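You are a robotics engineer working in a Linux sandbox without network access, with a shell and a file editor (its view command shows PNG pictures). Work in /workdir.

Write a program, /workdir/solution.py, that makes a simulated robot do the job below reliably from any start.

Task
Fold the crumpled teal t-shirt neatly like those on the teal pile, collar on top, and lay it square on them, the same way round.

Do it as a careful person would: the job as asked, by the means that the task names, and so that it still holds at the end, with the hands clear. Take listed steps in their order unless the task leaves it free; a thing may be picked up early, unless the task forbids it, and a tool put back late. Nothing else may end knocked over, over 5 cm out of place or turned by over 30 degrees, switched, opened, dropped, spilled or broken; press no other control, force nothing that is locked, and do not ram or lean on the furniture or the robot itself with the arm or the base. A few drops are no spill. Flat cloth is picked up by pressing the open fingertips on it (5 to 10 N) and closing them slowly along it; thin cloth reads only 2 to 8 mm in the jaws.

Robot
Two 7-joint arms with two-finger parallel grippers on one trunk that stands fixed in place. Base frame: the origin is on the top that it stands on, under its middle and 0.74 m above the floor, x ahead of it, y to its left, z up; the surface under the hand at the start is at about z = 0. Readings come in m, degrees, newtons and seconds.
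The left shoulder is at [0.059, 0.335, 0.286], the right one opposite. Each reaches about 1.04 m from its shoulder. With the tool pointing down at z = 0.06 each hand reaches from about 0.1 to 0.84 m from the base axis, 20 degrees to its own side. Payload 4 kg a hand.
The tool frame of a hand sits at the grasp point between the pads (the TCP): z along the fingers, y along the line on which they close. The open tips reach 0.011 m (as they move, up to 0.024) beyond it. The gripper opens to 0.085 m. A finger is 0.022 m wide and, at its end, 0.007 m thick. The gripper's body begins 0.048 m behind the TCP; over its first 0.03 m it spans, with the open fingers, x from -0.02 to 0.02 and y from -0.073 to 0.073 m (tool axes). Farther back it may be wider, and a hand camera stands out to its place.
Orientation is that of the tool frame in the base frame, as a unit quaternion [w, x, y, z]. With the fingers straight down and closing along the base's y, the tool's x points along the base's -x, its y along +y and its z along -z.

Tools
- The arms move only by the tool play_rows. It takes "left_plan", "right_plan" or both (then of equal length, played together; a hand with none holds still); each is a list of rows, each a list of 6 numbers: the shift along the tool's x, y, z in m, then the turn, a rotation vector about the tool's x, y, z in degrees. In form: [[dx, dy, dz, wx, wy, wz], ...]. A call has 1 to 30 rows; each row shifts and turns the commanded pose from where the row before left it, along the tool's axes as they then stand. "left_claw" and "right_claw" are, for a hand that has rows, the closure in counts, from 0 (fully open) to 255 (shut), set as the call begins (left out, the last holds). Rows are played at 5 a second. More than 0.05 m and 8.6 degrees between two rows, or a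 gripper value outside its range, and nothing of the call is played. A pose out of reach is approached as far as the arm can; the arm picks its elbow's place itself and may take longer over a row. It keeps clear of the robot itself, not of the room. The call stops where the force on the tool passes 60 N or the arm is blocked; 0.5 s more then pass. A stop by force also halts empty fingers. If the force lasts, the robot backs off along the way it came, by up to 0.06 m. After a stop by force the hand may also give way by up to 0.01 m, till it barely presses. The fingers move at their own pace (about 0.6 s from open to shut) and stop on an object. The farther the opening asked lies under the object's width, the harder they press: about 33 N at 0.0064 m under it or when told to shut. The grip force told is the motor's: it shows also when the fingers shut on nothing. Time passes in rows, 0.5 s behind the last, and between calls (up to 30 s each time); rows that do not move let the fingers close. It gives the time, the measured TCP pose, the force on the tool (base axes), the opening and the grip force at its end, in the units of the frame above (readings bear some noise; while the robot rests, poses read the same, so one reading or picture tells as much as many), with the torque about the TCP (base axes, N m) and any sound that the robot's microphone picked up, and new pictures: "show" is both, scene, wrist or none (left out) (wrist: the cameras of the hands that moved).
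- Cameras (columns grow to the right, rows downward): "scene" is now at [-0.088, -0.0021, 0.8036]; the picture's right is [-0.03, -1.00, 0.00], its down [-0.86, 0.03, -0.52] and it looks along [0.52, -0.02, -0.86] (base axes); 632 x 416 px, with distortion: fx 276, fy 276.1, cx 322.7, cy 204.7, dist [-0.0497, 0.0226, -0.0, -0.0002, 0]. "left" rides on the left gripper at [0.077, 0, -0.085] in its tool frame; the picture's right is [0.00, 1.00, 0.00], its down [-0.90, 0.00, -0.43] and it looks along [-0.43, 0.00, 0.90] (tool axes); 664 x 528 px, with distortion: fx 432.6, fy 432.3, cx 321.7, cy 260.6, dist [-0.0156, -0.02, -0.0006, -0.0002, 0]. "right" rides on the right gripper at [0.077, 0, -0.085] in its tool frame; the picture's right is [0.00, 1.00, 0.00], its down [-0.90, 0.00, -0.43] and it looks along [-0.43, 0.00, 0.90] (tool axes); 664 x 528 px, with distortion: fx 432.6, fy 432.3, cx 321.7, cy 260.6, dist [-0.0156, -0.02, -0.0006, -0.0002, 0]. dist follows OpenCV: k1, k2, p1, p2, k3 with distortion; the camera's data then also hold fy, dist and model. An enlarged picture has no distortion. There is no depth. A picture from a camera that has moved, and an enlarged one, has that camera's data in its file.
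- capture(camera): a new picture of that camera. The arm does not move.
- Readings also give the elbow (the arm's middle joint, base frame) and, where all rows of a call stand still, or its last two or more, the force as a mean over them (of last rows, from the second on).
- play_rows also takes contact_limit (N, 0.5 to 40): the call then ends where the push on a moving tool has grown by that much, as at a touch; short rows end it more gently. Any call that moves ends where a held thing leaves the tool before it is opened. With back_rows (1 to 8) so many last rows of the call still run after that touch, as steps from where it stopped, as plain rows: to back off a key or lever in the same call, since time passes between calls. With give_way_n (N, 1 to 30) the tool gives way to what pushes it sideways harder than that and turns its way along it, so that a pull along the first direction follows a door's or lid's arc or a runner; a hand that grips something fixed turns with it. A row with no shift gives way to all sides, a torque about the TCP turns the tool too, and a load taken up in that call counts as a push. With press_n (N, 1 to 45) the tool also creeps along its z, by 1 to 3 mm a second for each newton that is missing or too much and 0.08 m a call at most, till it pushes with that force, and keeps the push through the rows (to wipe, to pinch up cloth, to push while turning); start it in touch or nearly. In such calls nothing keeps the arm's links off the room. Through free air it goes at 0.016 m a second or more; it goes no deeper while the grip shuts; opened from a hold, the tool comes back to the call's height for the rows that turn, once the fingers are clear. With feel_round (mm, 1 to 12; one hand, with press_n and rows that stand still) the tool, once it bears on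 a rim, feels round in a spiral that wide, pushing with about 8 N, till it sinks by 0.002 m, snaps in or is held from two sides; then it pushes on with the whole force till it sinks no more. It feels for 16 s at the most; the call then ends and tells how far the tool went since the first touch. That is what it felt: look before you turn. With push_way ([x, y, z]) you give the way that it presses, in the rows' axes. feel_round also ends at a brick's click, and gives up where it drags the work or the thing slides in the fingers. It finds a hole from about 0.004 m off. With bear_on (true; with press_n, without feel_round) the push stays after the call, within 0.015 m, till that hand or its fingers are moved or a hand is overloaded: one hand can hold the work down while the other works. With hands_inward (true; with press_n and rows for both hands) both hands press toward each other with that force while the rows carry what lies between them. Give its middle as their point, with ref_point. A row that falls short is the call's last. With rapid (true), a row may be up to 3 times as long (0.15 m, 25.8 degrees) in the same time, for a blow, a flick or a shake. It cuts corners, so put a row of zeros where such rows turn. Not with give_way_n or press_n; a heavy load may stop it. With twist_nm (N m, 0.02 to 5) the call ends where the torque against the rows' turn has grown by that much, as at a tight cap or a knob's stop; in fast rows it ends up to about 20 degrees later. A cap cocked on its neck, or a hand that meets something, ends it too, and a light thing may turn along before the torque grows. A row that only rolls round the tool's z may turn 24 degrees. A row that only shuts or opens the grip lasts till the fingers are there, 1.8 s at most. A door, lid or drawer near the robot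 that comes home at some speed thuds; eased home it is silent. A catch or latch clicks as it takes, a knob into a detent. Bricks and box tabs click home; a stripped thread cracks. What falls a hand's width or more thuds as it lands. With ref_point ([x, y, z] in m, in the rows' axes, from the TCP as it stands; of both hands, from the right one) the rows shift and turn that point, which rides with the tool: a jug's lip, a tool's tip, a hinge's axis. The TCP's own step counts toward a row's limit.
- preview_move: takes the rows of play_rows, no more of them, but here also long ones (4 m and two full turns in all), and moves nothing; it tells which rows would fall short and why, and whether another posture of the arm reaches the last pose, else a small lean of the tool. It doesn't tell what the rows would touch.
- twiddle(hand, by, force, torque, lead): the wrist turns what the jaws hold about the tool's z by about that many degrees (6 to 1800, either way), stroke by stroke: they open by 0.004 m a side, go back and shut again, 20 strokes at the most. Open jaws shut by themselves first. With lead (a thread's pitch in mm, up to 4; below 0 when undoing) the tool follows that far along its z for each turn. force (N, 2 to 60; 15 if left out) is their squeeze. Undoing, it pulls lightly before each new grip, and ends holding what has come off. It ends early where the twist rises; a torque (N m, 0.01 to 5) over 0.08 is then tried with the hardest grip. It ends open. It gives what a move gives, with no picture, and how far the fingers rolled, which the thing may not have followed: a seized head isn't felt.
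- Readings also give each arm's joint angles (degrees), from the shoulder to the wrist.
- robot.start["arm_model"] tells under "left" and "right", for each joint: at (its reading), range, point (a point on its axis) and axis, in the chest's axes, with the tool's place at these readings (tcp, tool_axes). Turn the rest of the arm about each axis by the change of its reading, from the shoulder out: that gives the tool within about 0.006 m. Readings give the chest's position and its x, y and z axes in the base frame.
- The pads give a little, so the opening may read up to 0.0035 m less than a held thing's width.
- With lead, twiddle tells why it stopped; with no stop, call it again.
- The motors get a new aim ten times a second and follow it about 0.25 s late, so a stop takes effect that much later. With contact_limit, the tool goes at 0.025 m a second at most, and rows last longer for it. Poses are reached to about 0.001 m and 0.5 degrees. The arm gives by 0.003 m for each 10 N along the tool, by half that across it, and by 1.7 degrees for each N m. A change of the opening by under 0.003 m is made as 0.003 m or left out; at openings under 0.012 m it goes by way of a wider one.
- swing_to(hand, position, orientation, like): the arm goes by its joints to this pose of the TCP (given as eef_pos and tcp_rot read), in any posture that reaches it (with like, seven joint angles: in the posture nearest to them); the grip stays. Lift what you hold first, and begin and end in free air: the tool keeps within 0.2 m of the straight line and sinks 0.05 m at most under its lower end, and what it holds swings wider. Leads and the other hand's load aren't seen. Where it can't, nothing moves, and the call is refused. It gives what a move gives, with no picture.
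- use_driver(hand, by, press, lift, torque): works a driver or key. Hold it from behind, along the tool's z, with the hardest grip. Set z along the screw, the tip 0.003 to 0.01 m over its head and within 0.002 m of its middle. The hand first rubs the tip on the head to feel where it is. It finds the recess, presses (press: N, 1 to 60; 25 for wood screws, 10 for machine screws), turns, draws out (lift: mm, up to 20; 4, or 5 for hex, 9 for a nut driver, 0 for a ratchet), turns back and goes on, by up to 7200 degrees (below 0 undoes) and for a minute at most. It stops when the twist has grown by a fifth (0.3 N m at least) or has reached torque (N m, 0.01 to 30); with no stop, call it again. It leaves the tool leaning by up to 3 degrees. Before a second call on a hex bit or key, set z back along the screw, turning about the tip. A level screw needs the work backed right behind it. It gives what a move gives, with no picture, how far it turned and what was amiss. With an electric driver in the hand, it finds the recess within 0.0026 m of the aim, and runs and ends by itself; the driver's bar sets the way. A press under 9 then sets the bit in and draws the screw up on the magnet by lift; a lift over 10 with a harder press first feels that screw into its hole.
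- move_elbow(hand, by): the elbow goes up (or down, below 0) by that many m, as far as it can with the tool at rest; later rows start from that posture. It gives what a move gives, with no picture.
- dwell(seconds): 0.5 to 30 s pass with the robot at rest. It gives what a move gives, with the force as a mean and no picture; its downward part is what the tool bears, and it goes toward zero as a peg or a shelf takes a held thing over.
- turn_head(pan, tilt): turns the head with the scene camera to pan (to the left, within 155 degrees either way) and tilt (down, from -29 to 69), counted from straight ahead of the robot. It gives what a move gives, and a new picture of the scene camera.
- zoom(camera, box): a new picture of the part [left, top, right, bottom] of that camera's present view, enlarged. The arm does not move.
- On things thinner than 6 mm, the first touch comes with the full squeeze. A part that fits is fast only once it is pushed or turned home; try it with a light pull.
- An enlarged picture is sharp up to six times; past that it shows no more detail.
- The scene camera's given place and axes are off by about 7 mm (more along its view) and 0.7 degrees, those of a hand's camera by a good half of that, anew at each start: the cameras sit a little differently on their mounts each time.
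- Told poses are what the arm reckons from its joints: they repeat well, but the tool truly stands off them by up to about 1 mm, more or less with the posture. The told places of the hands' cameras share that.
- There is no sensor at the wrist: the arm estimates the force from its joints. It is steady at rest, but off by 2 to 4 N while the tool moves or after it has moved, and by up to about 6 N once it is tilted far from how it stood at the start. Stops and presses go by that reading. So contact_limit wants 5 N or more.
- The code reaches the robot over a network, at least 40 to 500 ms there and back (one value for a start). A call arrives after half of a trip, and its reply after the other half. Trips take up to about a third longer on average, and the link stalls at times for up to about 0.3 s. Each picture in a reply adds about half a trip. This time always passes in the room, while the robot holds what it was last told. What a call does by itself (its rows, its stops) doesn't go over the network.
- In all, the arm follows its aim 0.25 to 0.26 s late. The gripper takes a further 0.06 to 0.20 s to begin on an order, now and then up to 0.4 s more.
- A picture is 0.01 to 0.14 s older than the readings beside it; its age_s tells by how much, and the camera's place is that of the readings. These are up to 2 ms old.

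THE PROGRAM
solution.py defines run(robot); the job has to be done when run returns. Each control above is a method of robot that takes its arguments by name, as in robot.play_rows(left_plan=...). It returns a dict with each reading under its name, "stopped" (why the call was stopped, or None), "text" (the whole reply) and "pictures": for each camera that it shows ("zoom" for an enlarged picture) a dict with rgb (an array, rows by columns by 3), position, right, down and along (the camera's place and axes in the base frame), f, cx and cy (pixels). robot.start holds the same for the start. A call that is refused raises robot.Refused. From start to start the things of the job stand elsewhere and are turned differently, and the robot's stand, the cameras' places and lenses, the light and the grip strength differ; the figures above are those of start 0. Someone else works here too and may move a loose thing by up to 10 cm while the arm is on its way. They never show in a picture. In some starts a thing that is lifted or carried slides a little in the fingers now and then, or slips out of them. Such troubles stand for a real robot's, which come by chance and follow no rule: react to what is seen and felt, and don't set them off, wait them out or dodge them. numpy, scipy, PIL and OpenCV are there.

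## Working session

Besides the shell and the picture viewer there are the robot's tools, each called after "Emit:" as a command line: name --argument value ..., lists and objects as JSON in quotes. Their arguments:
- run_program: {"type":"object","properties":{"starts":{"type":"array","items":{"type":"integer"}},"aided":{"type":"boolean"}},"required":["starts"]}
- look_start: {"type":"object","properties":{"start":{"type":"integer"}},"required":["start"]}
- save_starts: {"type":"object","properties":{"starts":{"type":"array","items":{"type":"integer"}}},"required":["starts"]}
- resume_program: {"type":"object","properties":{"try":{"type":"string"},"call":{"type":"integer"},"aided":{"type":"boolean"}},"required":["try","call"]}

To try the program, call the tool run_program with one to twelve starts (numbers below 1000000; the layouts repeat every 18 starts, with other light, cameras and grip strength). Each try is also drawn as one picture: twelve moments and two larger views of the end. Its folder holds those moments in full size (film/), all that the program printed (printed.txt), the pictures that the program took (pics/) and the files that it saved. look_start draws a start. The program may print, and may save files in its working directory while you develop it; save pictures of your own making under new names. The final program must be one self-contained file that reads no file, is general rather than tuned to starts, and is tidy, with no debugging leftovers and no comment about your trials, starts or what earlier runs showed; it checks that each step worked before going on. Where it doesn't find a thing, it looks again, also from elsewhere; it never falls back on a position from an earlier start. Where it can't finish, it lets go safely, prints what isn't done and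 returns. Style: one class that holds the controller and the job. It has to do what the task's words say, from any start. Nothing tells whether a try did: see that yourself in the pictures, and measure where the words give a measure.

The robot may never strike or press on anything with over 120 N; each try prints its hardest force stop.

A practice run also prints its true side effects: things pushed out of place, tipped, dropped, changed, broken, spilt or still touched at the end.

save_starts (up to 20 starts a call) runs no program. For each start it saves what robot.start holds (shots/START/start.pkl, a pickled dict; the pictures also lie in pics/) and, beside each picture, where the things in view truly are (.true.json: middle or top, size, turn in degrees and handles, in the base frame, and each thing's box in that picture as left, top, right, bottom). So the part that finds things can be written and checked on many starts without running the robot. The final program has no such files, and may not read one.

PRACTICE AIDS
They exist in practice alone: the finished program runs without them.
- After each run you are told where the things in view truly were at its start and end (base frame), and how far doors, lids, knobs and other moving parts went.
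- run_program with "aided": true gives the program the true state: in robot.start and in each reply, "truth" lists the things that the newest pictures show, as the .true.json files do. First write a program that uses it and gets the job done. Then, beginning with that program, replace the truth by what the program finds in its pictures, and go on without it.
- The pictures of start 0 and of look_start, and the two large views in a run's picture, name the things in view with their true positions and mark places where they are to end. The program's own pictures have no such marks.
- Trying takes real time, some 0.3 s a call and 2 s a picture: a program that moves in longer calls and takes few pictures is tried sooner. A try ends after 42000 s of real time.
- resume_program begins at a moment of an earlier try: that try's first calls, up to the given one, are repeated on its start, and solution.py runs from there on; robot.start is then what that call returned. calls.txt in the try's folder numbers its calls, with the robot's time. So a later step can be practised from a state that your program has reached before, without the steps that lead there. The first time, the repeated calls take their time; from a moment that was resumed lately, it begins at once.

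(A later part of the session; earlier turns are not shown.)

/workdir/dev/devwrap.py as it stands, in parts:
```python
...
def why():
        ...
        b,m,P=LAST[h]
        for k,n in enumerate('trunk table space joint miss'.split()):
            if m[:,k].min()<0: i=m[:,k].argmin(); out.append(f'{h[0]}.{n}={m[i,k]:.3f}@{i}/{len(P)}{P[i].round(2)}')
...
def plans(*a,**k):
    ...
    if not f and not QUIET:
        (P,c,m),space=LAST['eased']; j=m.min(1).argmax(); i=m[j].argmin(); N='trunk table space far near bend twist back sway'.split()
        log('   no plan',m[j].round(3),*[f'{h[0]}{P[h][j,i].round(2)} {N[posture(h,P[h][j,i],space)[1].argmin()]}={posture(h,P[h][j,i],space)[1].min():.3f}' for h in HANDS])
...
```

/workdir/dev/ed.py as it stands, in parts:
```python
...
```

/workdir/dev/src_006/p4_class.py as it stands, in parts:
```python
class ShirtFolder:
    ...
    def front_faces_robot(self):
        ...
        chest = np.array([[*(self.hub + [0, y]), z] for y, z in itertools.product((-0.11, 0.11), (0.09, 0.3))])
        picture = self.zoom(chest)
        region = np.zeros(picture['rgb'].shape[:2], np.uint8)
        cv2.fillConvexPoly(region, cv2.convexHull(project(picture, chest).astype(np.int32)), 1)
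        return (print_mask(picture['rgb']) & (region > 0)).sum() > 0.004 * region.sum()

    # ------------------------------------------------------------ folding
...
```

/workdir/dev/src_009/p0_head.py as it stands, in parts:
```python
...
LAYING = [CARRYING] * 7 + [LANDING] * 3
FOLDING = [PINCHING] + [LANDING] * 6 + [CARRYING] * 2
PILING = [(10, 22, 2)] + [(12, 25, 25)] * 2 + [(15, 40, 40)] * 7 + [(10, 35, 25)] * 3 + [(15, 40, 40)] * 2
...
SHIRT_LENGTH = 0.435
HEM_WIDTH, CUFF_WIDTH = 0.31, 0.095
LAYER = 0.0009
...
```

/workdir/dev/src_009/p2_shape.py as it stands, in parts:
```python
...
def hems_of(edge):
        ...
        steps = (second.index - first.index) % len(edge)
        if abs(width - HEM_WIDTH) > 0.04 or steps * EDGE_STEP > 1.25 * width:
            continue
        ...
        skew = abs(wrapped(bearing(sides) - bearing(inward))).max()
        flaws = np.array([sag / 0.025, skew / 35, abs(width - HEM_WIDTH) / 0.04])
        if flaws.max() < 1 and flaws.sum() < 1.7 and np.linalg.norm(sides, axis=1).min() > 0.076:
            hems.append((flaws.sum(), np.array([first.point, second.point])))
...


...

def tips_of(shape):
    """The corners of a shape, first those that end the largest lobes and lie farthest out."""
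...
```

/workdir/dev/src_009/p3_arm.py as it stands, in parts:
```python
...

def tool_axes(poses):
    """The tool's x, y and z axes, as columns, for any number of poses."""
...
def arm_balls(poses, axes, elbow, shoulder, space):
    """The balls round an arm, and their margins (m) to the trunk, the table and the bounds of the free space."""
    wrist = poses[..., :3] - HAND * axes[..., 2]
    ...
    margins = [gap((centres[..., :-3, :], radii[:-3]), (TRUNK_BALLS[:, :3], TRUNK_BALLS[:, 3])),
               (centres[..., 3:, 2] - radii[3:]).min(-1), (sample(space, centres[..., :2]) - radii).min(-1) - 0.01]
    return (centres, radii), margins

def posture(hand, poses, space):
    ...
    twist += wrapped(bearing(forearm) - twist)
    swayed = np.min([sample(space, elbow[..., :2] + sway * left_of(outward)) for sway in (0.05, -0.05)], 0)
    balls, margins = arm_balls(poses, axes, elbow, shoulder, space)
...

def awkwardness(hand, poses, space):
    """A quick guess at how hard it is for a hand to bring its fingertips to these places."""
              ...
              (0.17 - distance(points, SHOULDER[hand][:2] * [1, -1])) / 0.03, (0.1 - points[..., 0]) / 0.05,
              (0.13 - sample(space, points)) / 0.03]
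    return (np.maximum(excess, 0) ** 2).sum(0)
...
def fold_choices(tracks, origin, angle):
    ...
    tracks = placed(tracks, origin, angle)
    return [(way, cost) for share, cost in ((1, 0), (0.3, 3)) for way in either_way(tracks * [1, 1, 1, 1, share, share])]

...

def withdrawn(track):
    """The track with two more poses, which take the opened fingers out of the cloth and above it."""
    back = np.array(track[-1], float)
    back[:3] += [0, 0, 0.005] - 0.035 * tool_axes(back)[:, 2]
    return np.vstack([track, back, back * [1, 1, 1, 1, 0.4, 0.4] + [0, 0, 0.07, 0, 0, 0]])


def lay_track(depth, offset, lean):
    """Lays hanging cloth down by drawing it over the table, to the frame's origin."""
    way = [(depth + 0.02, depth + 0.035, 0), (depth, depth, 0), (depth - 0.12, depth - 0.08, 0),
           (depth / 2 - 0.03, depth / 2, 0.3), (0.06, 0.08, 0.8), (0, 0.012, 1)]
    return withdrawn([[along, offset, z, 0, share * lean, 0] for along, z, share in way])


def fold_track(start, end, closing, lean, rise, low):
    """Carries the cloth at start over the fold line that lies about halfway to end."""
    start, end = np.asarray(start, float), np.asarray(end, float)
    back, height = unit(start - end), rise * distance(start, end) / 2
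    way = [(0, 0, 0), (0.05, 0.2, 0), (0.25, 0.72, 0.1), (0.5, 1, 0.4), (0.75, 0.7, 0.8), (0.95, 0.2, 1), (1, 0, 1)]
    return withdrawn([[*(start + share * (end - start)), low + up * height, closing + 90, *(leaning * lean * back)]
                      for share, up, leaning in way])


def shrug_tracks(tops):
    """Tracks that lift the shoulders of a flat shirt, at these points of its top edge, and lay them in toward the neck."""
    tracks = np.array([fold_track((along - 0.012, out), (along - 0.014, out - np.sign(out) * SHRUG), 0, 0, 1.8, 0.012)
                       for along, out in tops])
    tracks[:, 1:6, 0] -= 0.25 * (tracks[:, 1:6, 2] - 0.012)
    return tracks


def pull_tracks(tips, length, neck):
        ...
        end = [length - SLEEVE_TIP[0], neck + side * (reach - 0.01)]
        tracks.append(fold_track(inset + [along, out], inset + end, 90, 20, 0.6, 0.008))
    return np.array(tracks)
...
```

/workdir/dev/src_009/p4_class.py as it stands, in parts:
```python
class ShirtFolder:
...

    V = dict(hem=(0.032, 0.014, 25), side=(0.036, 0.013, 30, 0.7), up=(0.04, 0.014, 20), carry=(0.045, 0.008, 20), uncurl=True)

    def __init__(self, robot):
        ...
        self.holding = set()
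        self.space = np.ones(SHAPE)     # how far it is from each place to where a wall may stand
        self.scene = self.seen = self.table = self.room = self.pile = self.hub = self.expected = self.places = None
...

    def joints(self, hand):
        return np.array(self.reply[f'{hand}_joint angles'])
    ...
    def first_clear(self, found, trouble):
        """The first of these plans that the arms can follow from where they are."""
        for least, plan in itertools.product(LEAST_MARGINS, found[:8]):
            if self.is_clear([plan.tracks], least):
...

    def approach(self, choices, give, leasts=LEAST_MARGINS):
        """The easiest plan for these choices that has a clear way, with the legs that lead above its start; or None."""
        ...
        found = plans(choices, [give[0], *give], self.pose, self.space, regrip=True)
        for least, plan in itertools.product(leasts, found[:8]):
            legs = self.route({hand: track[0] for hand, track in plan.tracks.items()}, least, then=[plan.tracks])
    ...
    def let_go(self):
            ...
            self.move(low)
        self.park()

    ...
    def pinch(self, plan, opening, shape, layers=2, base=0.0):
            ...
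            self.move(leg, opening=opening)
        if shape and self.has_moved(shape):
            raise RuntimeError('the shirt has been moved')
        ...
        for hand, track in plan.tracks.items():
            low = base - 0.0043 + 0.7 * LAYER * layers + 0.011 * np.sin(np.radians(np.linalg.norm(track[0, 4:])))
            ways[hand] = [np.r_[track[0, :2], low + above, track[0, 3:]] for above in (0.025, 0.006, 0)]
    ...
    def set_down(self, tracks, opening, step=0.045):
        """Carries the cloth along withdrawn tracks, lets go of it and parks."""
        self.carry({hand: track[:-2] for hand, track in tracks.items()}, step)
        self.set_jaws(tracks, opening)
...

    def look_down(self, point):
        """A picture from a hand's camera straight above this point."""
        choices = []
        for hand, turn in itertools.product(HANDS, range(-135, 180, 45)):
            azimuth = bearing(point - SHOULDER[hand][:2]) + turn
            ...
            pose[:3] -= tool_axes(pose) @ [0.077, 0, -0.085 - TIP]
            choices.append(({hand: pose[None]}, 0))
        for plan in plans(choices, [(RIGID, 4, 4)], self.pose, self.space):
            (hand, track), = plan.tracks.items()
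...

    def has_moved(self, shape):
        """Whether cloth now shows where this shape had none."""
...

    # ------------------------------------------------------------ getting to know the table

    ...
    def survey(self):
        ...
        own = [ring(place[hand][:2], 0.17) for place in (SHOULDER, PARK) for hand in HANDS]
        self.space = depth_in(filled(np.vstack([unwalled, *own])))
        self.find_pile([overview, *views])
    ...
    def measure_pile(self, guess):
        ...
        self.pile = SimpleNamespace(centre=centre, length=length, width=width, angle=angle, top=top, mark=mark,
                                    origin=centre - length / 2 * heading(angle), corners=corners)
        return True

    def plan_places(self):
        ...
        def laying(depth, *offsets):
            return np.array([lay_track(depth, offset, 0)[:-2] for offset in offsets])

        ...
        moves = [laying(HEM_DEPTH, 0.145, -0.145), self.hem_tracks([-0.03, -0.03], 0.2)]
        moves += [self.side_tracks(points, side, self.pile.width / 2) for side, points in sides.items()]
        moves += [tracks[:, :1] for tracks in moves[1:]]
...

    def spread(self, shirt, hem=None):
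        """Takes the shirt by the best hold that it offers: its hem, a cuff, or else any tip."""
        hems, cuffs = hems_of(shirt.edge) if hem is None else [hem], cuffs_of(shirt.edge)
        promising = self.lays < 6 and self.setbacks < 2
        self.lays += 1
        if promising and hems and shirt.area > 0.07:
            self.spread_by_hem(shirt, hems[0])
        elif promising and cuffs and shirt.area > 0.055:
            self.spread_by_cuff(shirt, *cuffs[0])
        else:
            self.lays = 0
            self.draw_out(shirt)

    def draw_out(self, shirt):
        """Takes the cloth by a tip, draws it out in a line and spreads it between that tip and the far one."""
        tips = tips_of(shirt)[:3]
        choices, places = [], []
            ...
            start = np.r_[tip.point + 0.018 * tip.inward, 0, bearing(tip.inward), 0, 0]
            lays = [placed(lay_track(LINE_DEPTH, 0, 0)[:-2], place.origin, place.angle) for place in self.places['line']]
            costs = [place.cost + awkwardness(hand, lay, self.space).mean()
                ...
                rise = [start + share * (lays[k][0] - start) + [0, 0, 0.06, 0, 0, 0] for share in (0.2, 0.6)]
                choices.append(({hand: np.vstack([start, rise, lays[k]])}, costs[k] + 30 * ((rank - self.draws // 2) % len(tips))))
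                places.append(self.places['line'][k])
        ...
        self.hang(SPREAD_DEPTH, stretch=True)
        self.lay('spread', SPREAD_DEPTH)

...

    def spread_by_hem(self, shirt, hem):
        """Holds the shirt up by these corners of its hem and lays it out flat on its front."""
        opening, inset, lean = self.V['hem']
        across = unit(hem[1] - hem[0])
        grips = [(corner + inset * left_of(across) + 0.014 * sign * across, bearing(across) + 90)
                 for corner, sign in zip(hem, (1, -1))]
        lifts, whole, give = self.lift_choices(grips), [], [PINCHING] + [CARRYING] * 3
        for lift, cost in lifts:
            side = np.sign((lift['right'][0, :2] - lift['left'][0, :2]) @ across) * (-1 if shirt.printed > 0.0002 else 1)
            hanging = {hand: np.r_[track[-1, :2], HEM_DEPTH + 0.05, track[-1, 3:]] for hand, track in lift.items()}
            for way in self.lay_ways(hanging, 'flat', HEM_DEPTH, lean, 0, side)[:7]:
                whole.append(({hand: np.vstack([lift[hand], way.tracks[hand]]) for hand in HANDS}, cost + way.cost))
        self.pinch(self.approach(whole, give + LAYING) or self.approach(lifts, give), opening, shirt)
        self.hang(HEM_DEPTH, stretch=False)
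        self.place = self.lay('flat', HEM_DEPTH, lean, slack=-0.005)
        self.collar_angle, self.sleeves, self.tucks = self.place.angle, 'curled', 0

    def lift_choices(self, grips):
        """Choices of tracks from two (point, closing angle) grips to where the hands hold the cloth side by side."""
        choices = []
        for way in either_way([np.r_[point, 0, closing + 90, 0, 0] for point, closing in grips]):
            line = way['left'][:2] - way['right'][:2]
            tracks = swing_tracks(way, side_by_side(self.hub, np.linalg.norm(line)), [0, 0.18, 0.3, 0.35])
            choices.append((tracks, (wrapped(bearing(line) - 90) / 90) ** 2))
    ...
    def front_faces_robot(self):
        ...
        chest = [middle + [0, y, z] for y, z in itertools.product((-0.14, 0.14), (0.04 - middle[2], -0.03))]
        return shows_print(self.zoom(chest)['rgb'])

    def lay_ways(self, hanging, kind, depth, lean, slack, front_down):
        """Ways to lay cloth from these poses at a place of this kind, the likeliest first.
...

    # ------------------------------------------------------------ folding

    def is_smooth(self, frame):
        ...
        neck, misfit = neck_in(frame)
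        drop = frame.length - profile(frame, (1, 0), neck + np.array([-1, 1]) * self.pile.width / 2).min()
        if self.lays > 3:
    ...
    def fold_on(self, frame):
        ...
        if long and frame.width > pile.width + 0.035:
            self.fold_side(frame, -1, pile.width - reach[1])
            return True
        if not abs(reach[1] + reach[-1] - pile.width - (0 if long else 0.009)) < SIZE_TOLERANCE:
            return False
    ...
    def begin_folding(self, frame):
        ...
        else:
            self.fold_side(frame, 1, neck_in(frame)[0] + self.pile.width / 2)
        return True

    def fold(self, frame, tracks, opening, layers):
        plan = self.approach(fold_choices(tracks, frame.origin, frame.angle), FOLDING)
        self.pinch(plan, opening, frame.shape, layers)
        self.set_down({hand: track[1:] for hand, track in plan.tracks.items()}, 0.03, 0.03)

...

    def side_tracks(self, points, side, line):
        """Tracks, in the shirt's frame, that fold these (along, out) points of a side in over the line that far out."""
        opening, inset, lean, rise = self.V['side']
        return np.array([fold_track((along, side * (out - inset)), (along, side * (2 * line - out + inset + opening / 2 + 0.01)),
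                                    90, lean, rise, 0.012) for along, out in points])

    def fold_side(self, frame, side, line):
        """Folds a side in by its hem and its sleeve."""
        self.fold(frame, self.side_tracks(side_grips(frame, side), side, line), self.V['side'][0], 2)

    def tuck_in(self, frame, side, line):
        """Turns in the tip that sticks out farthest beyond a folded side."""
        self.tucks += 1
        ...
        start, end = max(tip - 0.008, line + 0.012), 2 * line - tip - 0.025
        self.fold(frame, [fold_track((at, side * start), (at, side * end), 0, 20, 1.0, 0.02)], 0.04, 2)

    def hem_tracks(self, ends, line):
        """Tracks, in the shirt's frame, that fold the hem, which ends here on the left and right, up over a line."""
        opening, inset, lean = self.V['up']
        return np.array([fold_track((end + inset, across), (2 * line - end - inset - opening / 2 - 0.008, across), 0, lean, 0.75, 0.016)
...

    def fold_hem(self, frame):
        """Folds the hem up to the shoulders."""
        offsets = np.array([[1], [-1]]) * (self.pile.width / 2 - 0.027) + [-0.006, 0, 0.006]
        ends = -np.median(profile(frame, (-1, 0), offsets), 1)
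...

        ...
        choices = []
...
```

View /workdir/pics/m.png

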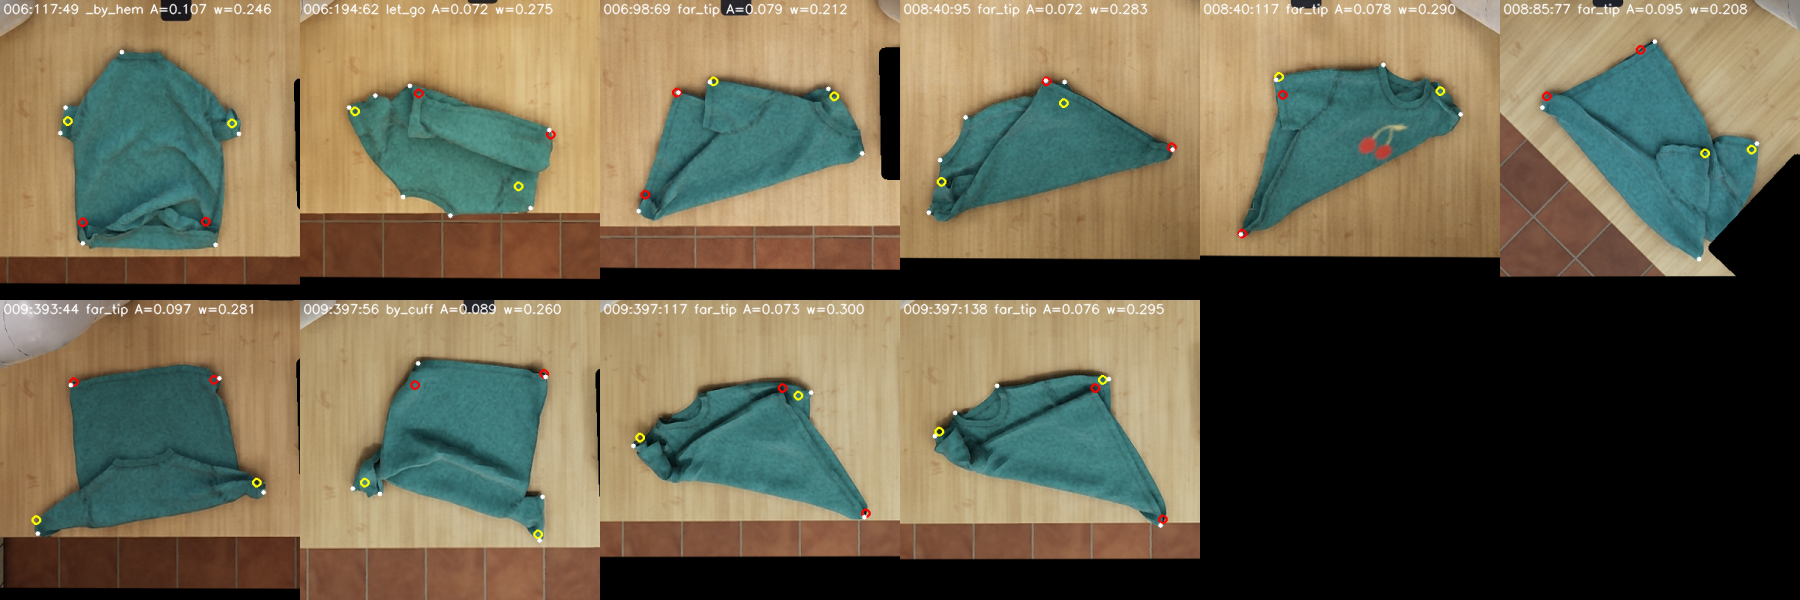

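```bash
cd /workdir/dev; cat > t_hem2.py <<'E'
import pickle,sys
from vis import *
D=pickle.load(open('dset.pkl','rb'))
for k,v in D.items():
    if v['step'] in('line','survey','heap') or v['area']<0.065 or v['area']>0.112 or v['step'].startswith(('fold','shrug','pull','tuck')): continue
    T=v['truth']; edge=v['edge']; err=lambda h:min(distance(h,T[:2]).max(),distance(h[::-1],T[:2]).max()); run=45
    for first, second in itertools.permutations(corners(edge), 2):
        width = distance(first.point, second.point)
        steps = (second.index - first.index) % len(edge)
        if not 0.22<width<0.36 or steps * EDGE_STEP > 1.25 * width: continue
        inward = left_of(unit(second.point - first.point))
        sag = abs((edge[(first.index + np.arange(steps)) % len(edge)] - first.point) @ inward).max()
        sides = edge[np.array([first.index - run, second.index + run]) % len(edge)] - [first.point, second.point]
        skew = abs(wrapped(bearing(sides) - bearing(inward))).max()
        if sag<0.035 and skew<45: print(f"{'OK ' if err(np.array([first.point,second.point]))<0.05 else 'BAD'} {k:12} A={v['area']:.3f} w={width:.3f} sag={sag:.3f} skew={skew:.0f} side={np.linalg.norm(sides,axis=1).min():.3f}")
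E
python3 t_hem2.py | sort
```

```text
BAD 006:0:37     A=0.102 w=0.228 sag=0.011 skew=34 side=0.089
BAD 006:0:37     A=0.102 w=0.305 sag=0.012 skew=38 side=0.068
BAD 006:0:48     A=0.091 w=0.285 sag=0.026 skew=22 side=0.082
BAD 006:117:49   A=0.107 w=0.224 sag=0.021 skew=44 side=0.075
BAD 006:117:49   A=0.107 w=0.265 sag=0.010 skew=10 side=0.087
BAD 006:117:49   A=0.107 w=0.273 sag=0.016 skew=33 side=0.082
BAD 006:117:67   A=0.090 w=0.293 sag=0.027 skew=44 side=0.083
BAD 006:136:38   A=0.102 w=0.308 sag=0.024 skew=42 side=0.062
BAD 006:136:49   A=0.090 w=0.267 sag=0.034 skew=18 side=0.085
BAD 006:194:62   A=0.072 w=0.256 sag=0.029 skew=43 side=0.085
BAD 006:194:62   A=0.072 w=0.355 sag=0.034 skew=33 side=0.071
BAD 006:19:37    A=0.108 w=0.312 sag=0.021 skew=22 side=0.084
BAD 006:39:39    A=0.097 w=0.227 sag=0.011 skew=36 side=0.088
BAD 006:59:38    A=0.075 w=0.226 sag=0.011 skew=42 side=0.087
BAD 006:79:37    A=0.104 w=0.226 sag=0.010 skew=37 side=0.089
BAD 006:79:37    A=0.104 w=0.312 sag=0.012 skew=38 side=0.074
BAD 006:79:48    A=0.095 w=0.283 sag=0.026 skew=17 side=0.083
BAD 006:98:69    A=0.079 w=0.299 sag=0.022 skew=37 side=0.088
BAD 008:105:43   A=0.095 w=0.257 sag=0.025 skew=18 side=0.086
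BAD 008:105:67   A=0.072 w=0.220 sag=0.007 skew=45 side=0.087
BAD 008:105:67   A=0.072 w=0.239 sag=0.012 skew=41 side=0.063
BAD 008:125:53   A=0.081 w=0.348 sag=0.010 skew=18 side=0.083
BAD 008:125:73   A=0.083 w=0.248 sag=0.020 skew=18 side=0.085
BAD 008:147:74   A=0.099 w=0.323 sag=0.032 skew=27 side=0.089
BAD 008:167:43   A=0.095 w=0.258 sag=0.034 skew=31 side=0.078
BAD 008:167:57   A=0.092 w=0.287 sag=0.032 skew=27 side=0.084
BAD 008:187:42   A=0.095 w=0.223 sag=0.011 skew=39 side=0.089
BAD 008:187:42   A=0.095 w=0.312 sag=0.030 skew=41 side=0.073
BAD 008:208:44   A=0.078 w=0.224 sag=0.010 skew=38 side=0.086
BAD 008:20:43    A=0.093 w=0.221 sag=0.010 skew=40 side=0.089
BAD 008:20:43    A=0.093 w=0.258 sag=0.012 skew=37 side=0.057
BAD 008:20:56    A=0.107 w=0.271 sag=0.030 skew=13 side=0.087
BAD 008:60:45    A=0.077 w=0.230 sag=0.010 skew=34 side=0.088
BAD 008:60:45    A=0.077 w=0.261 sag=0.021 skew=42 side=0.083
BAD 008:60:58    A=0.097 w=0.284 sag=0.029 skew=21 side=0.088
BAD 008:85:77    A=0.095 w=0.259 sag=0.033 skew=21 side=0.086
BAD 009:378:43   A=0.089 w=0.229 sag=0.012 skew=32 side=0.089
BAD 009:378:43   A=0.089 w=0.298 sag=0.017 skew=43 side=0.070
BAD 009:378:57   A=0.100 w=0.276 sag=0.032 skew=23 side=0.086
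BAD 009:380:45   A=0.074 w=0.229 sag=0.009 skew=36 side=0.089
BAD 009:385:45   A=0.097 w=0.225 sag=0.009 skew=43 side=0.089
BAD 009:385:45   A=0.097 w=0.307 sag=0.030 skew=45 side=0.068
BAD 009:393:44   A=0.097 w=0.245 sag=0.030 skew=39 side=0.083
BAD 009:397:117  A=0.073 w=0.271 sag=0.024 skew=37 side=0.087
BAD 009:397:138  A=0.076 w=0.315 sag=0.033 skew=41 side=0.080
BAD 009:397:42   A=0.069 w=0.229 sag=0.008 skew=29 side=0.087
BAD 009:397:56   A=0.089 w=0.283 sag=0.012 skew=41 side=0.061
BAD 009:397:56   A=0.089 w=0.327 sag=0.030 skew=30 side=0.086
BAD 009:404:43   A=0.072 w=0.228 sag=0.011 skew=32 side=0.086
BAD 009:419:44   A=0.094 w=0.224 sag=0.008 skew=45 side=0.089
BAD 009:419:58   A=0.107 w=0.277 sag=0.034 skew=12 side=0.086
BAD 009:420:45   A=0.071 w=0.229 sag=0.010 skew=31 side=0.087
OK  006:0:48     A=0.091 w=0.298 sag=0.007 skew=3 side=0.089
OK  006:117:38   A=0.101 w=0.287 sag=0.012 skew=17 side=0.088
OK  006:136:49   A=0.090 w=0.301 sag=0.005 skew=5 side=0.089
OK  006:155:38   A=0.101 w=0.292 sag=0.010 skew=13 side=0.087
OK  006:174:40   A=0.097 w=0.304 sag=0.012 skew=4 side=0.089
OK  006:194:50   A=0.093 w=0.291 sag=0.007 skew=6 side=0.089
OK  006:19:37    A=0.108 w=0.304 sag=0.013 skew=5 side=0.089
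OK  006:39:50    A=0.089 w=0.294 sag=0.010 skew=7 side=0.089
OK  006:59:49    A=0.099 w=0.293 sag=0.009 skew=8 side=0.089
OK  006:79:48    A=0.095 w=0.288 sag=0.009 skew=7 side=0.088
OK  006:98:38    A=0.099 w=0.305 sag=0.013 skew=3 side=0.089
OK  006:98:69    A=0.079 w=0.250 sag=0.004 skew=37 side=0.070
OK  008:105:43   A=0.095 w=0.306 sag=0.012 skew=2 side=0.089
OK  008:105:87   A=0.100 w=0.316 sag=0.011 skew=5 side=0.088
OK  008:125:92   A=0.108 w=0.304 sag=0.004 skew=2 side=0.089
OK  008:127:46   A=0.095 w=0.301 sag=0.015 skew=3 side=0.089
OK  008:147:46   A=0.095 w=0.293 sag=0.017 skew=6 side=0.088
OK  008:147:74   A=0.099 w=0.297 sag=0.006 skew=9 side=0.088
OK  008:167:57   A=0.092 w=0.299 sag=0.009 skew=3 side=0.089
OK  008:187:57   A=0.092 w=0.292 sag=0.006 skew=4 side=0.088
OK  008:208:123  A=0.084 w=0.309 sag=0.014 skew=32 side=0.089
OK  008:208:58   A=0.103 w=0.288 sag=0.009 skew=13 side=0.089
OK  008:20:56    A=0.107 w=0.303 sag=0.010 skew=4 side=0.088
OK  008:228:43   A=0.094 w=0.299 sag=0.014 skew=5 side=0.089
OK  008:40:117   A=0.078 w=0.317 sag=0.020 skew=32 side=0.086
OK  008:40:74    A=0.081 w=0.229 sag=0.013 skew=10 side=0.078
OK  008:40:95    A=0.072 w=0.254 sag=0.008 skew=35 side=0.077
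OK  008:40:95    A=0.072 w=0.289 sag=0.016 skew=35 side=0.084
OK  008:60:58    A=0.097 w=0.295 sag=0.007 skew=9 side=0.089
OK  008:85:47    A=0.077 w=0.297 sag=0.008 skew=28 side=0.086
OK  008:85:77    A=0.095 w=0.261 sag=0.017 skew=13 side=0.088
OK  009:378:57   A=0.100 w=0.291 sag=0.011 skew=12 side=0.089
OK  009:380:58   A=0.100 w=0.296 sag=0.011 skew=4 side=0.087
OK  009:382:62   A=0.094 w=0.304 sag=0.015 skew=4 side=0.088
OK  009:385:60   A=0.093 w=0.288 sag=0.010 skew=6 side=0.088
OK  009:391:43   A=0.097 w=0.279 sag=0.008 skew=11 side=0.088
OK  009:393:44   A=0.097 w=0.296 sag=0.030 skew=10 side=0.083
OK  009:393:79   A=0.097 w=0.318 sag=0.009 skew=3 side=0.090
OK  009:397:56   A=0.089 w=0.257 sag=0.012 skew=28 side=0.089
OK  009:404:57   A=0.097 w=0.291 sag=0.010 skew=12 side=0.089
OK  009:413:56   A=0.095 w=0.288 sag=0.005 skew=15 side=0.089
OK  009:417:43   A=0.098 w=0.304 sag=0.015 skew=5 side=0.090
OK  009:419:58   A=0.107 w=0.304 sag=0.008 skew=5 side=0.089
OK  009:420:58   A=0.094 w=0.286 sag=0.008 skew=17 side=0.088
```

```bash
cd /workdir/dev; cat > /tmp/e.py <<'E'
from ed import *
sub(S,"if abs(width - HEM_WIDTH) > 0.04 or steps * EDGE_STEP > 1.25 * width:","if steps * EDGE_STEP > 1.25 * width:")
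sub(S,"flaws = np.array([sag / 0.025, skew / 35, abs(width - HEM_WIDTH) / 0.04])","flaws = np.array([sag / 0.032, skew / 35, abs(width - HEM_WIDTH) / 0.042])")
sub(S,"flaws.sum() < 1.7","flaws.sum() < 2.2")
sub(H,"HEM_WIDTH, CUFF_WIDTH = 0.31, 0.095","HEM_WIDTH, CUFF_WIDTH = 0.295, 0.095")
sub(S,'''def tips_of(shape):''','''def apexes_of(edge):
    """The corners that stand well off an outline's longest chord, each with the way into the cloth; the farthest first."""
    first = edge[distance(edge, edge.mean(0)).argmax()]
    across = left_of(unit(edge[distance(edge, first).argmax()] - first))
    heights = [(abs((corner.point - first) @ across), corner) for corner in corners(edge, least=50)]
    return [(corner.point, corner.inward) for height, corner in sorted(heights, key=lambda item: -item[0]) if height > 0.12]


def tips_of(shape):''')
E
PYTHONPATH=. python3 /tmp/e.py; python3 t_hem.py; cat > t_apex.py <<'E'
import pickle,sys
from vis import *
D=pickle.load(open('dset.pkl','rb')); ims=[];names=[]
for k,v in D.items():
    if v['step'] not in('take_far_tip','spread_by_cuff','spread_by_sleeves') or v['area']<0.05: continue
    if (hems_of(v['edge']) and v['area']>.07) or cuffs_of(v['edge']): continue
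    T=v['truth']; A=apexes_of(v['edge'])
    im=v['im'].copy(); i,j=v['ij']; n=220; px=lambda p:tuple(int(x) for x in (point_cells(p)-[i-n,j-n])[::-1])
    for q,t in enumerate(T): cv2.circle(im,px(t),5,[(255,0,0),(255,0,0),(255,255,0),(255,255,0)][q],2)
    for c in corners(v['edge']): cv2.circle(im,px(c.point),3,(255,255,255),-1)
    if A: cv2.line(im,px(A[0][0]),px(v['edge'][distance(v['edge'],A[0][0]).argmax()]),(0,0,255),2)
    ims.append(cv2.resize(im[20:420,20:420],(300,300),interpolation=cv2.INTER_AREA)); names.append(f"{k} {v['step'][-7:]} A={v['area']:.3f}")
sheet(ims,6,names)
E
python3 t_apex.py
```

```text
[39, 2, 5]
```

View /workdir/pics/m.png

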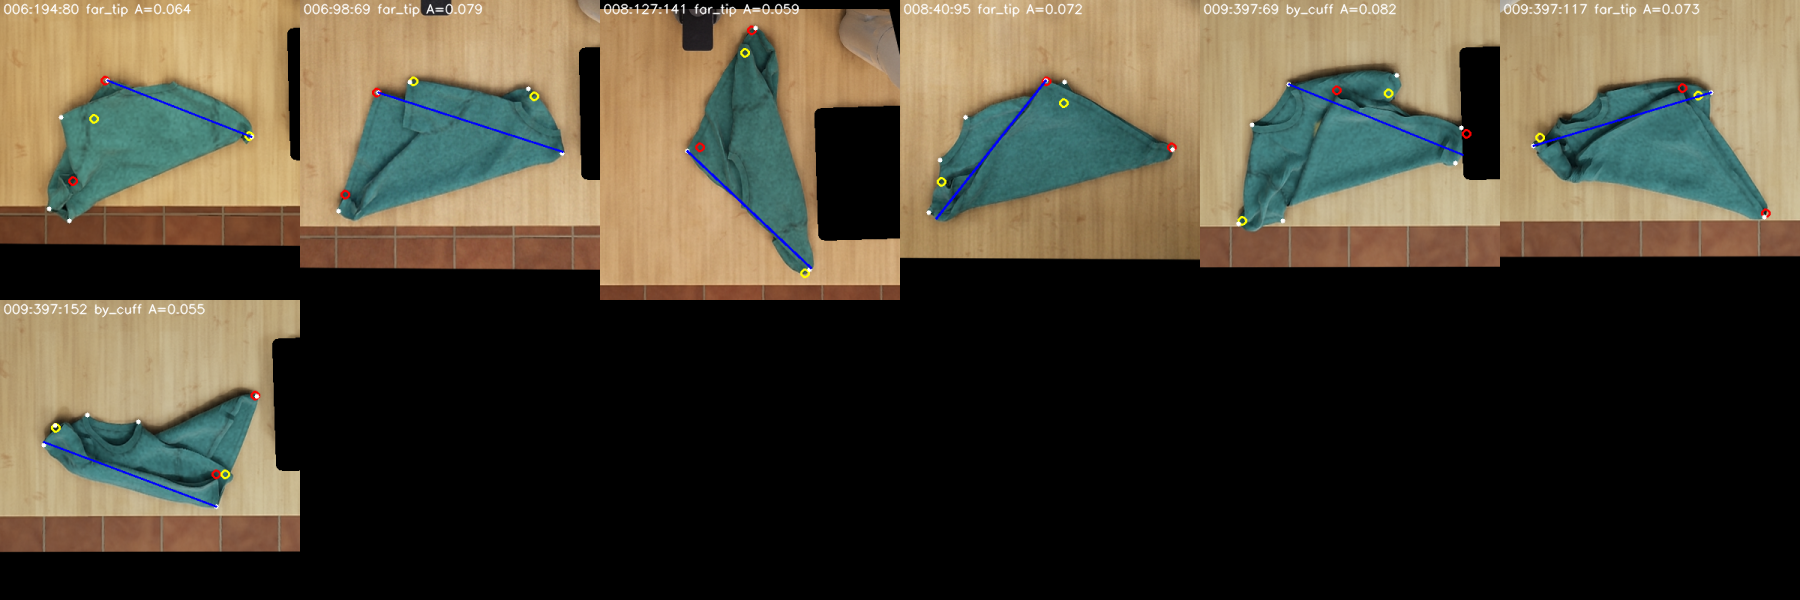

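```bash
cd /workdir/dev; cat > /tmp/e.py <<'E'
from ed import *
between(S,'def apexes_of(edge):','def tips_of(shape):','''def slanted_hem_of(edge):
    """The corners that may be the hem's where the shirt lies doubled over its diagonal: the apex and the nearer end."""
    first = edge[distance(edge, edge.mean(0)).argmax()]
    ends = np.array([first, edge[distance(edge, first).argmax()]])
    across = left_of(unit(ends[1] - ends[0]))
    apex = max((corner.point for corner in corners(edge)), key=lambda point: abs((point - first) @ across))
    pair = np.array([apex, ends[distance(ends, apex).argmin()]])
    if abs((apex - first) @ across) < 0.12 or not 0.22 < distance(*pair) < 0.34:
        return None
    return pair if left_of(pair[1] - pair[0]) @ (edge.mean(0) - apex) > 0 else pair[::-1]


''')
# --- the pile as an obstacle
sub(A,'''    """The balls round an arm, and their margins (m) to the trunk, the table and the bounds of the free space."""''','''    """The balls round an arm, and their margins (m) to the trunk, the table, the walls and the pile."""''')
sub(A,'''               (centres[..., 3:, 2] - radii[3:]).min(-1), (sample(space, centres[..., :2]) - radii).min(-1) - 0.01]
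''','''               (centres[..., 3:, 2] - radii[3:]).min(-1), (sample(space.walls, centres[..., :2]) - radii).min(-1) - 0.01,
               (np.maximum(sample(space.pile, centres[..., :2]) - 0.006, centres[..., 2] - space.top) - radii).min(-1)]
''')
sub(A,"sample(space, elbow[..., :2] + sway","sample(space.walls, elbow[..., :2] + sway")
sub(A,"(0.13 - sample(space, points)) / 0.03]","(0.13 - sample(space.walls, points)) / 0.03,\n              np.minimum(0.065 - sample(space.pile, points), space.top + 0.02 - z) / 0.015]")
sub(C,"self.space = np.ones(SHAPE)     # how far it is from each place to where a wall may stand","# How far it is from each place to where a wall may stand and to the pile, and how high the pile is\n        self.space = SimpleNamespace(walls=np.ones(SHAPE), pile=np.ones(SHAPE), top=0.0)")
sub(C,"self.space = depth_in(filled(np.vstack([unwalled, *own])))","self.space.walls = depth_in(filled(np.vstack([unwalled, *own])))")
sub(C,"origin=centre - length / 2 * heading(angle), corners=corners)\n","origin=centre - length / 2 * heading(angle), corners=corners, printed=shape.printed)\n        self.space.pile, self.space.top = -depth_in(filled(corners)), top + 0.004\n")
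# --- order of plans
sub(A,'def awkwardness(hand, poses, space):','''def with_margins(found, leasts):
    """Pairs of a plan and a margin to try it with, in order of their cost; a tight margin adds to that."""
    return sorted(itertools.product(found, leasts), key=lambda pair: pair[0].cost - 3000 * pair[1])


def awkwardness(hand, poses, space):''')
sub(C,"for least, plan in itertools.product(LEAST_MARGINS, found[:8]):","for plan, least in with_margins(found, LEAST_MARGINS):")
sub(C,"def approach(self, choices, give, leasts=LEAST_MARGINS):","def approach(self, choices, give, leasts=LEAST_MARGINS, tries=8):")
sub(C,"for least, plan in itertools.product(leasts, found[:8]):","for plan, least in with_margins(found[:tries], leasts):")
# --- movement checks
between(C,'    def has_moved(self, shape):','    # ------------------------------------------------------------ getting to know','''    def seen_from_above(self, frame):
        """The frame of a folded shirt, measured from straight above, where its thickness does not distort it."""
        picture = self.look_down(frame.shape.centre, frame.angle)
        self.park()
        for shape in self.shapes_in(picture, frame.shape.z, beside_pile=True)[:1]:
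            if shape.whole and 0.82 < shape.area / frame.shape.area < 1.1:
                return SimpleNamespace(**{**vars(squared_up(shape, frame.angle)), 'shape': frame.shape})
        return frame

    def has_moved(self, shape):
        """Whether cloth now shows where the picture of this shape had none."""
        now = self.shapes_in(self.zoom_round(shape.centre, 0.33), shape.z, 0.002, beside_pile=True)
        before = np.any([shape.mask, shape.image.max(-1) == 0, *cloth_patches(shape.image, 0.0005)], 0)
        before = morph(before, cv2.MORPH_DILATE, 0.006)
        return sum((other.mask & ~before).sum() for other in now) * CELL ** 2 > 0.0007

    def pile_has_moved(self):
        """Whether the pile's print lies elsewhere, or bare table shows where the pile stood."""
        picture, stood = self.zoom_round(self.pile.centre, 0.3), filled(self.pile.corners)
        marks = cell_points(np.argwhere(print_mask(top_view(picture, self.pile.top)) & stood))
        if len(marks) * CELL ** 2 > 0.7 * self.pile.printed and distance(marks.mean(0), self.pile.mark) > 0.016:
            return True
        return wood_mask(top_view(picture, self.pile.top / 2))[stood].mean() > 0.1

''')
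sub(C,"if shape and self.has_moved(shape):","if shape and self.setbacks < 3 and self.has_moved(shape):")
sub(C,'''    def look_down(self, point):
        """A picture from a hand's camera straight above this point."""''','''    def look_down(self, point, angle=None):
        """A picture from a hand's camera straight above this point; with an angle, its long side runs that way."""''')
sub(C,"            choices.append(({hand: pose[None]}, 0))\n","            if angle is None or abs(heading(azimuth) @ heading(angle)) < 0.4:\n                choices.append(({hand: pose[None]}, 0))\n")
sub(C,"turn in itertools.product(HANDS, range(-135, 180, 45)):","turn in itertools.product(HANDS, range(-150, 180, 30)):")
sub(C,'''            frame = squared_up(shirt, self.collar_angle)
''','''            frame = squared_up(shirt, self.collar_angle)
            if abs(frame.width - self.pile.width) < 0.04:
                frame = self.seen_from_above(frame)
''')
sub(C,'''        return shows_print(self.zoom(chest)['rgb'])
''','''        picture = self.zoom(chest)
        image, decoy = picture['rgb'].copy(), project(picture, at_height(ring(self.pile.mark, 0.05), self.pile.top))
        cv2.fillConvexPoly(image, cv2.convexHull(decoy.astype(np.int32)), (0, 0, 0))
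        return shows_print(image)
''')
# --- spreading
between(C,'    def spread(self, shirt, hem=None):','    def draw_out','''    def spread(self, shirt, hem=None):
        """Takes the shirt by the best hold that it offers: its hem, a cuff, or else any tip."""
        hems, cuffs = hems_of(shirt.edge) if hem is None else [hem], cuffs_of(shirt.edge)
        promising = self.lays < 6 and self.setbacks < 2 and shirt.area > 0.055
        self.lays += 1
        if promising and hems and shirt.area > 0.07:
            self.spread_by_hem(shirt, hems[0])
        elif promising and cuffs:
            self.spread_by_cuff(shirt, *cuffs[0])
        elif promising and self.lays < 3 and (hem := slanted_hem_of(shirt.edge)) is not None:
            self.spread_by_hem(shirt, hem)
        else:
            self.lays = 0
            self.draw_out(shirt)

''')
sub(C,"30 * ((rank - self.draws // 2) % len(tips))","30 * ((rank - max(self.draws - 1, 0)) % len(tips))")
# --- wiping
between(A,'def withdrawn(track):','def shrug_tracks','''def withdrawn(track):
    """The track with two more poses, which take the opened fingers out of the cloth and above it."""
    back = np.array(track[-1], float)
    back[:3] += [0, 0, 0.005] - 0.035 * tool_axes(back)[:, 2]
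    return np.vstack([track, back, back * [1, 1, 1, 1, 0.4, 0.4] + [0, 0, 0.07, 0, 0, 0]])


def wiped(track):
    """The track with two more poses, in which the opened fingers go on and brush the pinched edge flat."""
    last, onward = np.array(track[-1], float), unit(np.subtract(track[-1][:2], track[0][:2]))
    return np.vstack([track, last + [*(0.045 * onward), 0.001, 0, 0, 0], last + [*(0.05 * onward), 0.07, 0, 0, 0]])


def lay_track(depth, offset, lean=0, low=0.009):
    """Lays hanging cloth down by drawing it over the table, to the frame's origin."""
    way = [(depth + 0.02, depth + 0.035, 0), (depth, depth, 0), (depth - 0.12, depth - 0.08, 0),
           (depth / 2 - 0.03, depth / 2, 0.3), (0.06, 0.08, 0.8), (0, low, 1)]
    return np.array([[along, offset, z, 0, share * lean, 0] for along, z, share in way])


def fold_track(start, end, closing, lean, rise, low):
    """Carries the cloth at start over the fold line that lies about halfway to end."""
    start, end = np.asarray(start, float), np.asarray(end, float)
    back, height = unit(start - end), rise * distance(start, end) / 2
    way = [(0, 0, 0), (0.05, 0.2, 0), (0.25, 0.72, 0.1), (0.5, 1, 0.4), (0.75, 0.7, 0.8), (0.95, 0.2, 1), (1, 0, 1)]
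    return np.array([[*(start + share * (end - start)), low + up * height, closing + 90, *(leaning * lean * back)]
                     for share, up, leaning in way])


''')
sub(A,"np.array([fold_track((along - 0.012, out), (along - 0.014, out - np.sign(out) * SHRUG), 0, 0, 1.8, 0.012)\n","np.array([withdrawn(fold_track((along - 0.012, out), (along - 0.014, out - np.sign(out) * SHRUG), 0, 0, 1.8, 0.012))\n")
sub(A,"tracks.append(fold_track(inset + [along, out], inset + end, 90, 20, 0.6, 0.008))","tracks.append(withdrawn(fold_track(inset + [along, out], inset + end, 90, 20, 0.6, 0.005)))")
sub(A,'''    return [(way, cost) for share, cost in ((1, 0), (0.3, 3)) for way in either_way(tracks * [1, 1, 1, 1, share, share])]''','''    leans = ((1, 0), (0.3, 3)) if tracks[..., 4:].any() else ((1, 0),)
    return [(way, cost) for share, cost in leans for way in either_way(tracks * [1, 1, 1, 1, share, share])]''')
sub(A,'def tool_axes(poses):','''def corner_drop(poses):
    """How far a corner of the fingertips hangs below their middle as the hand leans."""
    return 0.011 * np.sin(np.radians(np.linalg.norm(poses[..., 4:], axis=-1)))


def tool_axes(poses):''')
sub(C,"+ 0.011 * np.sin(np.radians(np.linalg.norm(track[0, 4:])))","+ corner_drop(track[0])")
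between(C,'''        self.carry({hand: track[:-2] for hand, track in tracks.items()}, step)''','''        self.park()''','''        tracks = {hand: track + np.outer(corner_drop(track), [0, 0, 1, 0, 0, 0]) for hand, track in tracks.items()}
        self.carry({hand: track[:-2] for hand, track in tracks.items()}, step)
        self.set_jaws(tracks, opening)
        self.holding.clear()
        self.move({hand: track[-2:] for hand, track in tracks.items()}, 0.02)
''')
sub(C,"lay_track(depth, offset, 0)[:-2] for","lay_track(depth, offset) for")
sub(C,"lay_track(LINE_DEPTH, 0, 0)[:-2]","lay_track(LINE_DEPTH, 0)")
between(C,'    def spread_by_hem(self, shirt, hem):','    def lift_choices','''    def spread_by_hem(self, shirt, hem):
        """Holds the shirt up by these corners of its hem and lays it out flat on its front."""
        opening, inset = self.V['hem']
        across = unit(hem[1] - hem[0])
        grips = [(corner + inset * left_of(across) + 0.014 * sign * across, bearing(across) + 90)
                 for corner, sign in zip(hem, (1, -1))]
        lifts, whole, give = self.lift_choices(grips), [], [PINCHING] + [CARRYING] * 3

        def left_hands_side(poses):
            return np.sign((poses['right'][:2] - poses['left'][:2]) @ across)

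        for lift, cost in lifts:
            side = left_hands_side({hand: track[0] for hand, track in lift.items()})
            hanging = {hand: np.r_[track[-1, :2], HEM_DEPTH + 0.05, track[-1, 3:]] for hand, track in lift.items()}
            for way in self.lay_ways(hanging, 'flat', -side if shirt.printed > 0.0002 else side, side)[:10]:
                whole.append(({hand: np.vstack([lift[hand], way.tracks[hand]]) for hand in HANDS}, cost + way.cost))
        self.pinch(self.approach(whole, give + LAYING, tries=24) or self.approach(lifts, give), opening, shirt)
        side = left_hands_side(self.pose)
        self.hang(HEM_DEPTH, stretch=False)
        self.place = self.lay('flat', side)
        self.collar_angle, self.sleeves, self.tucks = self.place.angle, 'curled', 0

''')
between(C,'    def lay_ways(self','    # ------------------------------------------------------------ folding','''    def lay_ways(self, hanging, kind, front_down, taken):
        """Ways to lay cloth from these poses at a place of this kind, the likeliest first.

        front_down is the side of a place (1 left, -1 right) that the left hand is on when the front comes to lie below,
        and taken the side on which it took the hem: a hem that is turned over curls up unless it is wiped flat.
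        """
        depth, lean, slack = (HEM_DEPTH, 25, -0.005) if kind == 'flat' else (SPREAD_DEPTH, 0, 0.012)
        span, ways = distance(hanging['left'][:2], hanging['right'][:2]) - slack, []
        for place, side in itertools.product(self.places[kind], (1, -1)):
            lays, wipe = {}, side == -taken and self.V['wipe']
            for hand in HANDS:
                offset = side * SIDE[hand] * span / 2
                track = wiped(lay_track(depth, offset, 0, 0.005)) if wipe else withdrawn(lay_track(depth, offset, lean))
                lays[hand] = placed(track, place.origin, place.angle)
            heights = np.linspace(hanging['left'][2], depth + 0.04, 4)
            swing = swing_tracks(hanging, {hand: lays[hand][0] for hand in HANDS}, heights)
            for hand in HANDS:
                lays[hand][:, 3] = swing[hand][-1, 3]
            ways.append(SimpleNamespace(tracks={hand: np.vstack([swing[hand][1:-1], lays[hand]]) for hand in HANDS},
                                        cost=place.cost + (60 if kind == 'flat' else 12) * (side != front_down),
                                        place=place, turn=wrapped(place.angle - 90 + 90 * side),
                                        middle=spot([depth / 2, 0], place.origin, place.angle), opening=0.022 if wipe else 0.035))
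        return sorted(ways, key=lambda way: way.cost + (way.turn / 65) ** 4)

    def lay(self, kind, taken=0):
        """Lays the hanging cloth, front down if it can be done, at a place of this kind, and returns the place."""
        ways = self.lay_ways(self.pose, kind, 1 if self.front_faces_robot() else -1, taken)[:18]
        found = plans([(way.tracks, way.cost) for way in ways], LAYING, self.pose, self.space)
        plan = self.first_clear(found, 'there is no place to lay the cloth')
        way = ways[plan.choice]
        self.expected = way.middle
        self.set_down(plan.tracks, way.opening)
        return way.place

''')
s=open('/workdir/src/p4_class.py').read().replace("self.lay('spread', SPREAD_DEPTH)","self.lay('spread')"); open('/workdir/src/p4_class.py','w').write(s)
sub(C,"V = dict(hem=(0.032, 0.014, 25), side=(0.036, 0.013, 30, 0.7), up=(0.04, 0.014, 20), carry=(0.045, 0.008, 20), uncurl=True)","V = dict(hem=(0.032, 0.014), side=(0.036, 0.013), up=(0.04, 0.014), carry=(0.045, 0.008, 20), uncurl=False, wipe=True)")
between(C,'    def side_tracks(self, points, side, line):','    def fold_side','''    def side_tracks(self, points, side, line):
        """Tracks, in the shirt's frame, that fold these (along, out) points of a side in over the line that far out."""
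        (hem, sleeve), (opening, inset) = points, self.V['side']

        def track(along, out, inset, lean, low):
            end = 2 * line - out + inset + 0.85 * opening - 0.003
            return fold_track((along, side * (out - inset)), (along, side * end), 90, lean, 0.7, low)

        first = wiped(track(*hem, inset, 0, 0.008)) if self.V['wipe'] else withdrawn(track(*hem, inset, 30, 0.008))
        return np.array([first, withdrawn(track(*sleeve, 0.013, 30, 0.008))])

''')
sub(C,"self.V['side'][0], 2)","self.V['side'][0], 2, self.V['wipe'])")
sub(C,"def fold(self, frame, tracks, opening, layers):","def fold(self, frame, tracks, opening, layers, wipe=False):")
sub(C,"plan.tracks.items()}, 0.03, 0.03)","plan.tracks.items()}, 0.022 if wipe else 0.03, 0.03)")
sub(C,"[fold_track((at, side * start), (at, side * end), 0, 20, 1.0, 0.02)]","[withdrawn(fold_track((at, side * start), (at, side * end), 0, 20, 1.0, 0.017))]")
between(C,"        opening, inset, lean = self.V['up']","    def fold_hem",'''        opening, inset = self.V['up']
        tracks = []
        for end, across in zip(ends, np.array([1, -1]) * (self.width / 2 - 0.025)):
            way = (end + inset, across), (2 * line - end - inset - 0.85 * opening + 0.006, across)
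            tracks.append(wiped(fold_track(*way, 0, 0, 0.75, 0.018)) if self.V['wipe'] else withdrawn(fold_track(*way, 0, 20, 0.75, 0.013)))
        return np.array(tracks)

''')
sub(C,"self.V['up'][0], 4)","self.V['up'][0], 4, self.V['wipe'])")
sub(C,"offsets = np.array([[1], [-1]]) * (self.pile.width / 2 - 0.027)","offsets = np.array([[1], [-1]]) * (self.width / 2 - 0.025)")
s=open('/workdir/src/p4_class.py').read()
s=s.replace("side, self.pile.width / 2) for side","side, self.width / 2) for side").replace("np.array([-1, 1]) * self.pile.width / 2)","np.array([-1, 1]) * self.width / 2)")
s=s.replace("self.fold_side(frame, -1, pile.width - reach[1])","self.fold_side(frame, -1, self.width - reach[1])").replace("neck_in(frame)[0] + self.pile.width / 2","neck_in(frame)[0] + self.width / 2")
s=s.replace("reach[1] + reach[-1] - pile.width - (0 if long else 0.009)","reach[1] + reach[-1] - self.width - (0.003 if long else 0.009)")
s=s.replace("(end, pile.top + 0.018, 1)]","(end, pile.top + 0.014, 1)]").replace("(pile.length + length) / 2 - depth\n","(pile.length + length) / 2 - depth - 0.004\n")
s=s.replace("out = side * SIDE[hand] * (pile.width / 2 - 0.022)","out = side * SIDE[hand] * (self.width / 2 - 0.02)")
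s=s.replace('''    def joints(self, hand):''','''    @property
    def width(self):
        """The width to fold the shirt to; it spreads a little as it is laid on the pile."""
        return self.pile.width - 0.008

    def joints(self, hand):''')
open('/workdir/src/p4_class.py','w').write(s)
sub(H,"FOLDING = [PINCHING] + [LANDING] * 6 + [CARRYING] * 2","FOLDING = [PINCHING] + [LANDING] * 7 + [CARRYING]")
sub('dev/devwrap.py',"enumerate('trunk table space joint miss'.split())","enumerate('trunk table space pile joint miss'.split())")
sub('dev/devwrap.py',"N='trunk table space far","N='trunk table space pile far")
sub('dev/state.py',"d['space']=d['space'].astype(np.float32); ","")
E
PYTHONPATH=. python3 /tmp/e.py; rm -f /tmp/state*.pkl; grep -n "self.pile.width\|pile.width" ../src/p4_class.py
```

```text
29:        return self.pile.width - 0.008
635:        if long and frame.width > pile.width + 0.035:
780:        beyond = (abs(spot(top.edge - pile.centre, 0, -pile.angle)) - [pile.length / 2, pile.width / 2]).max()
808:            if abs(frame.width - self.pile.width) < 0.04:
```

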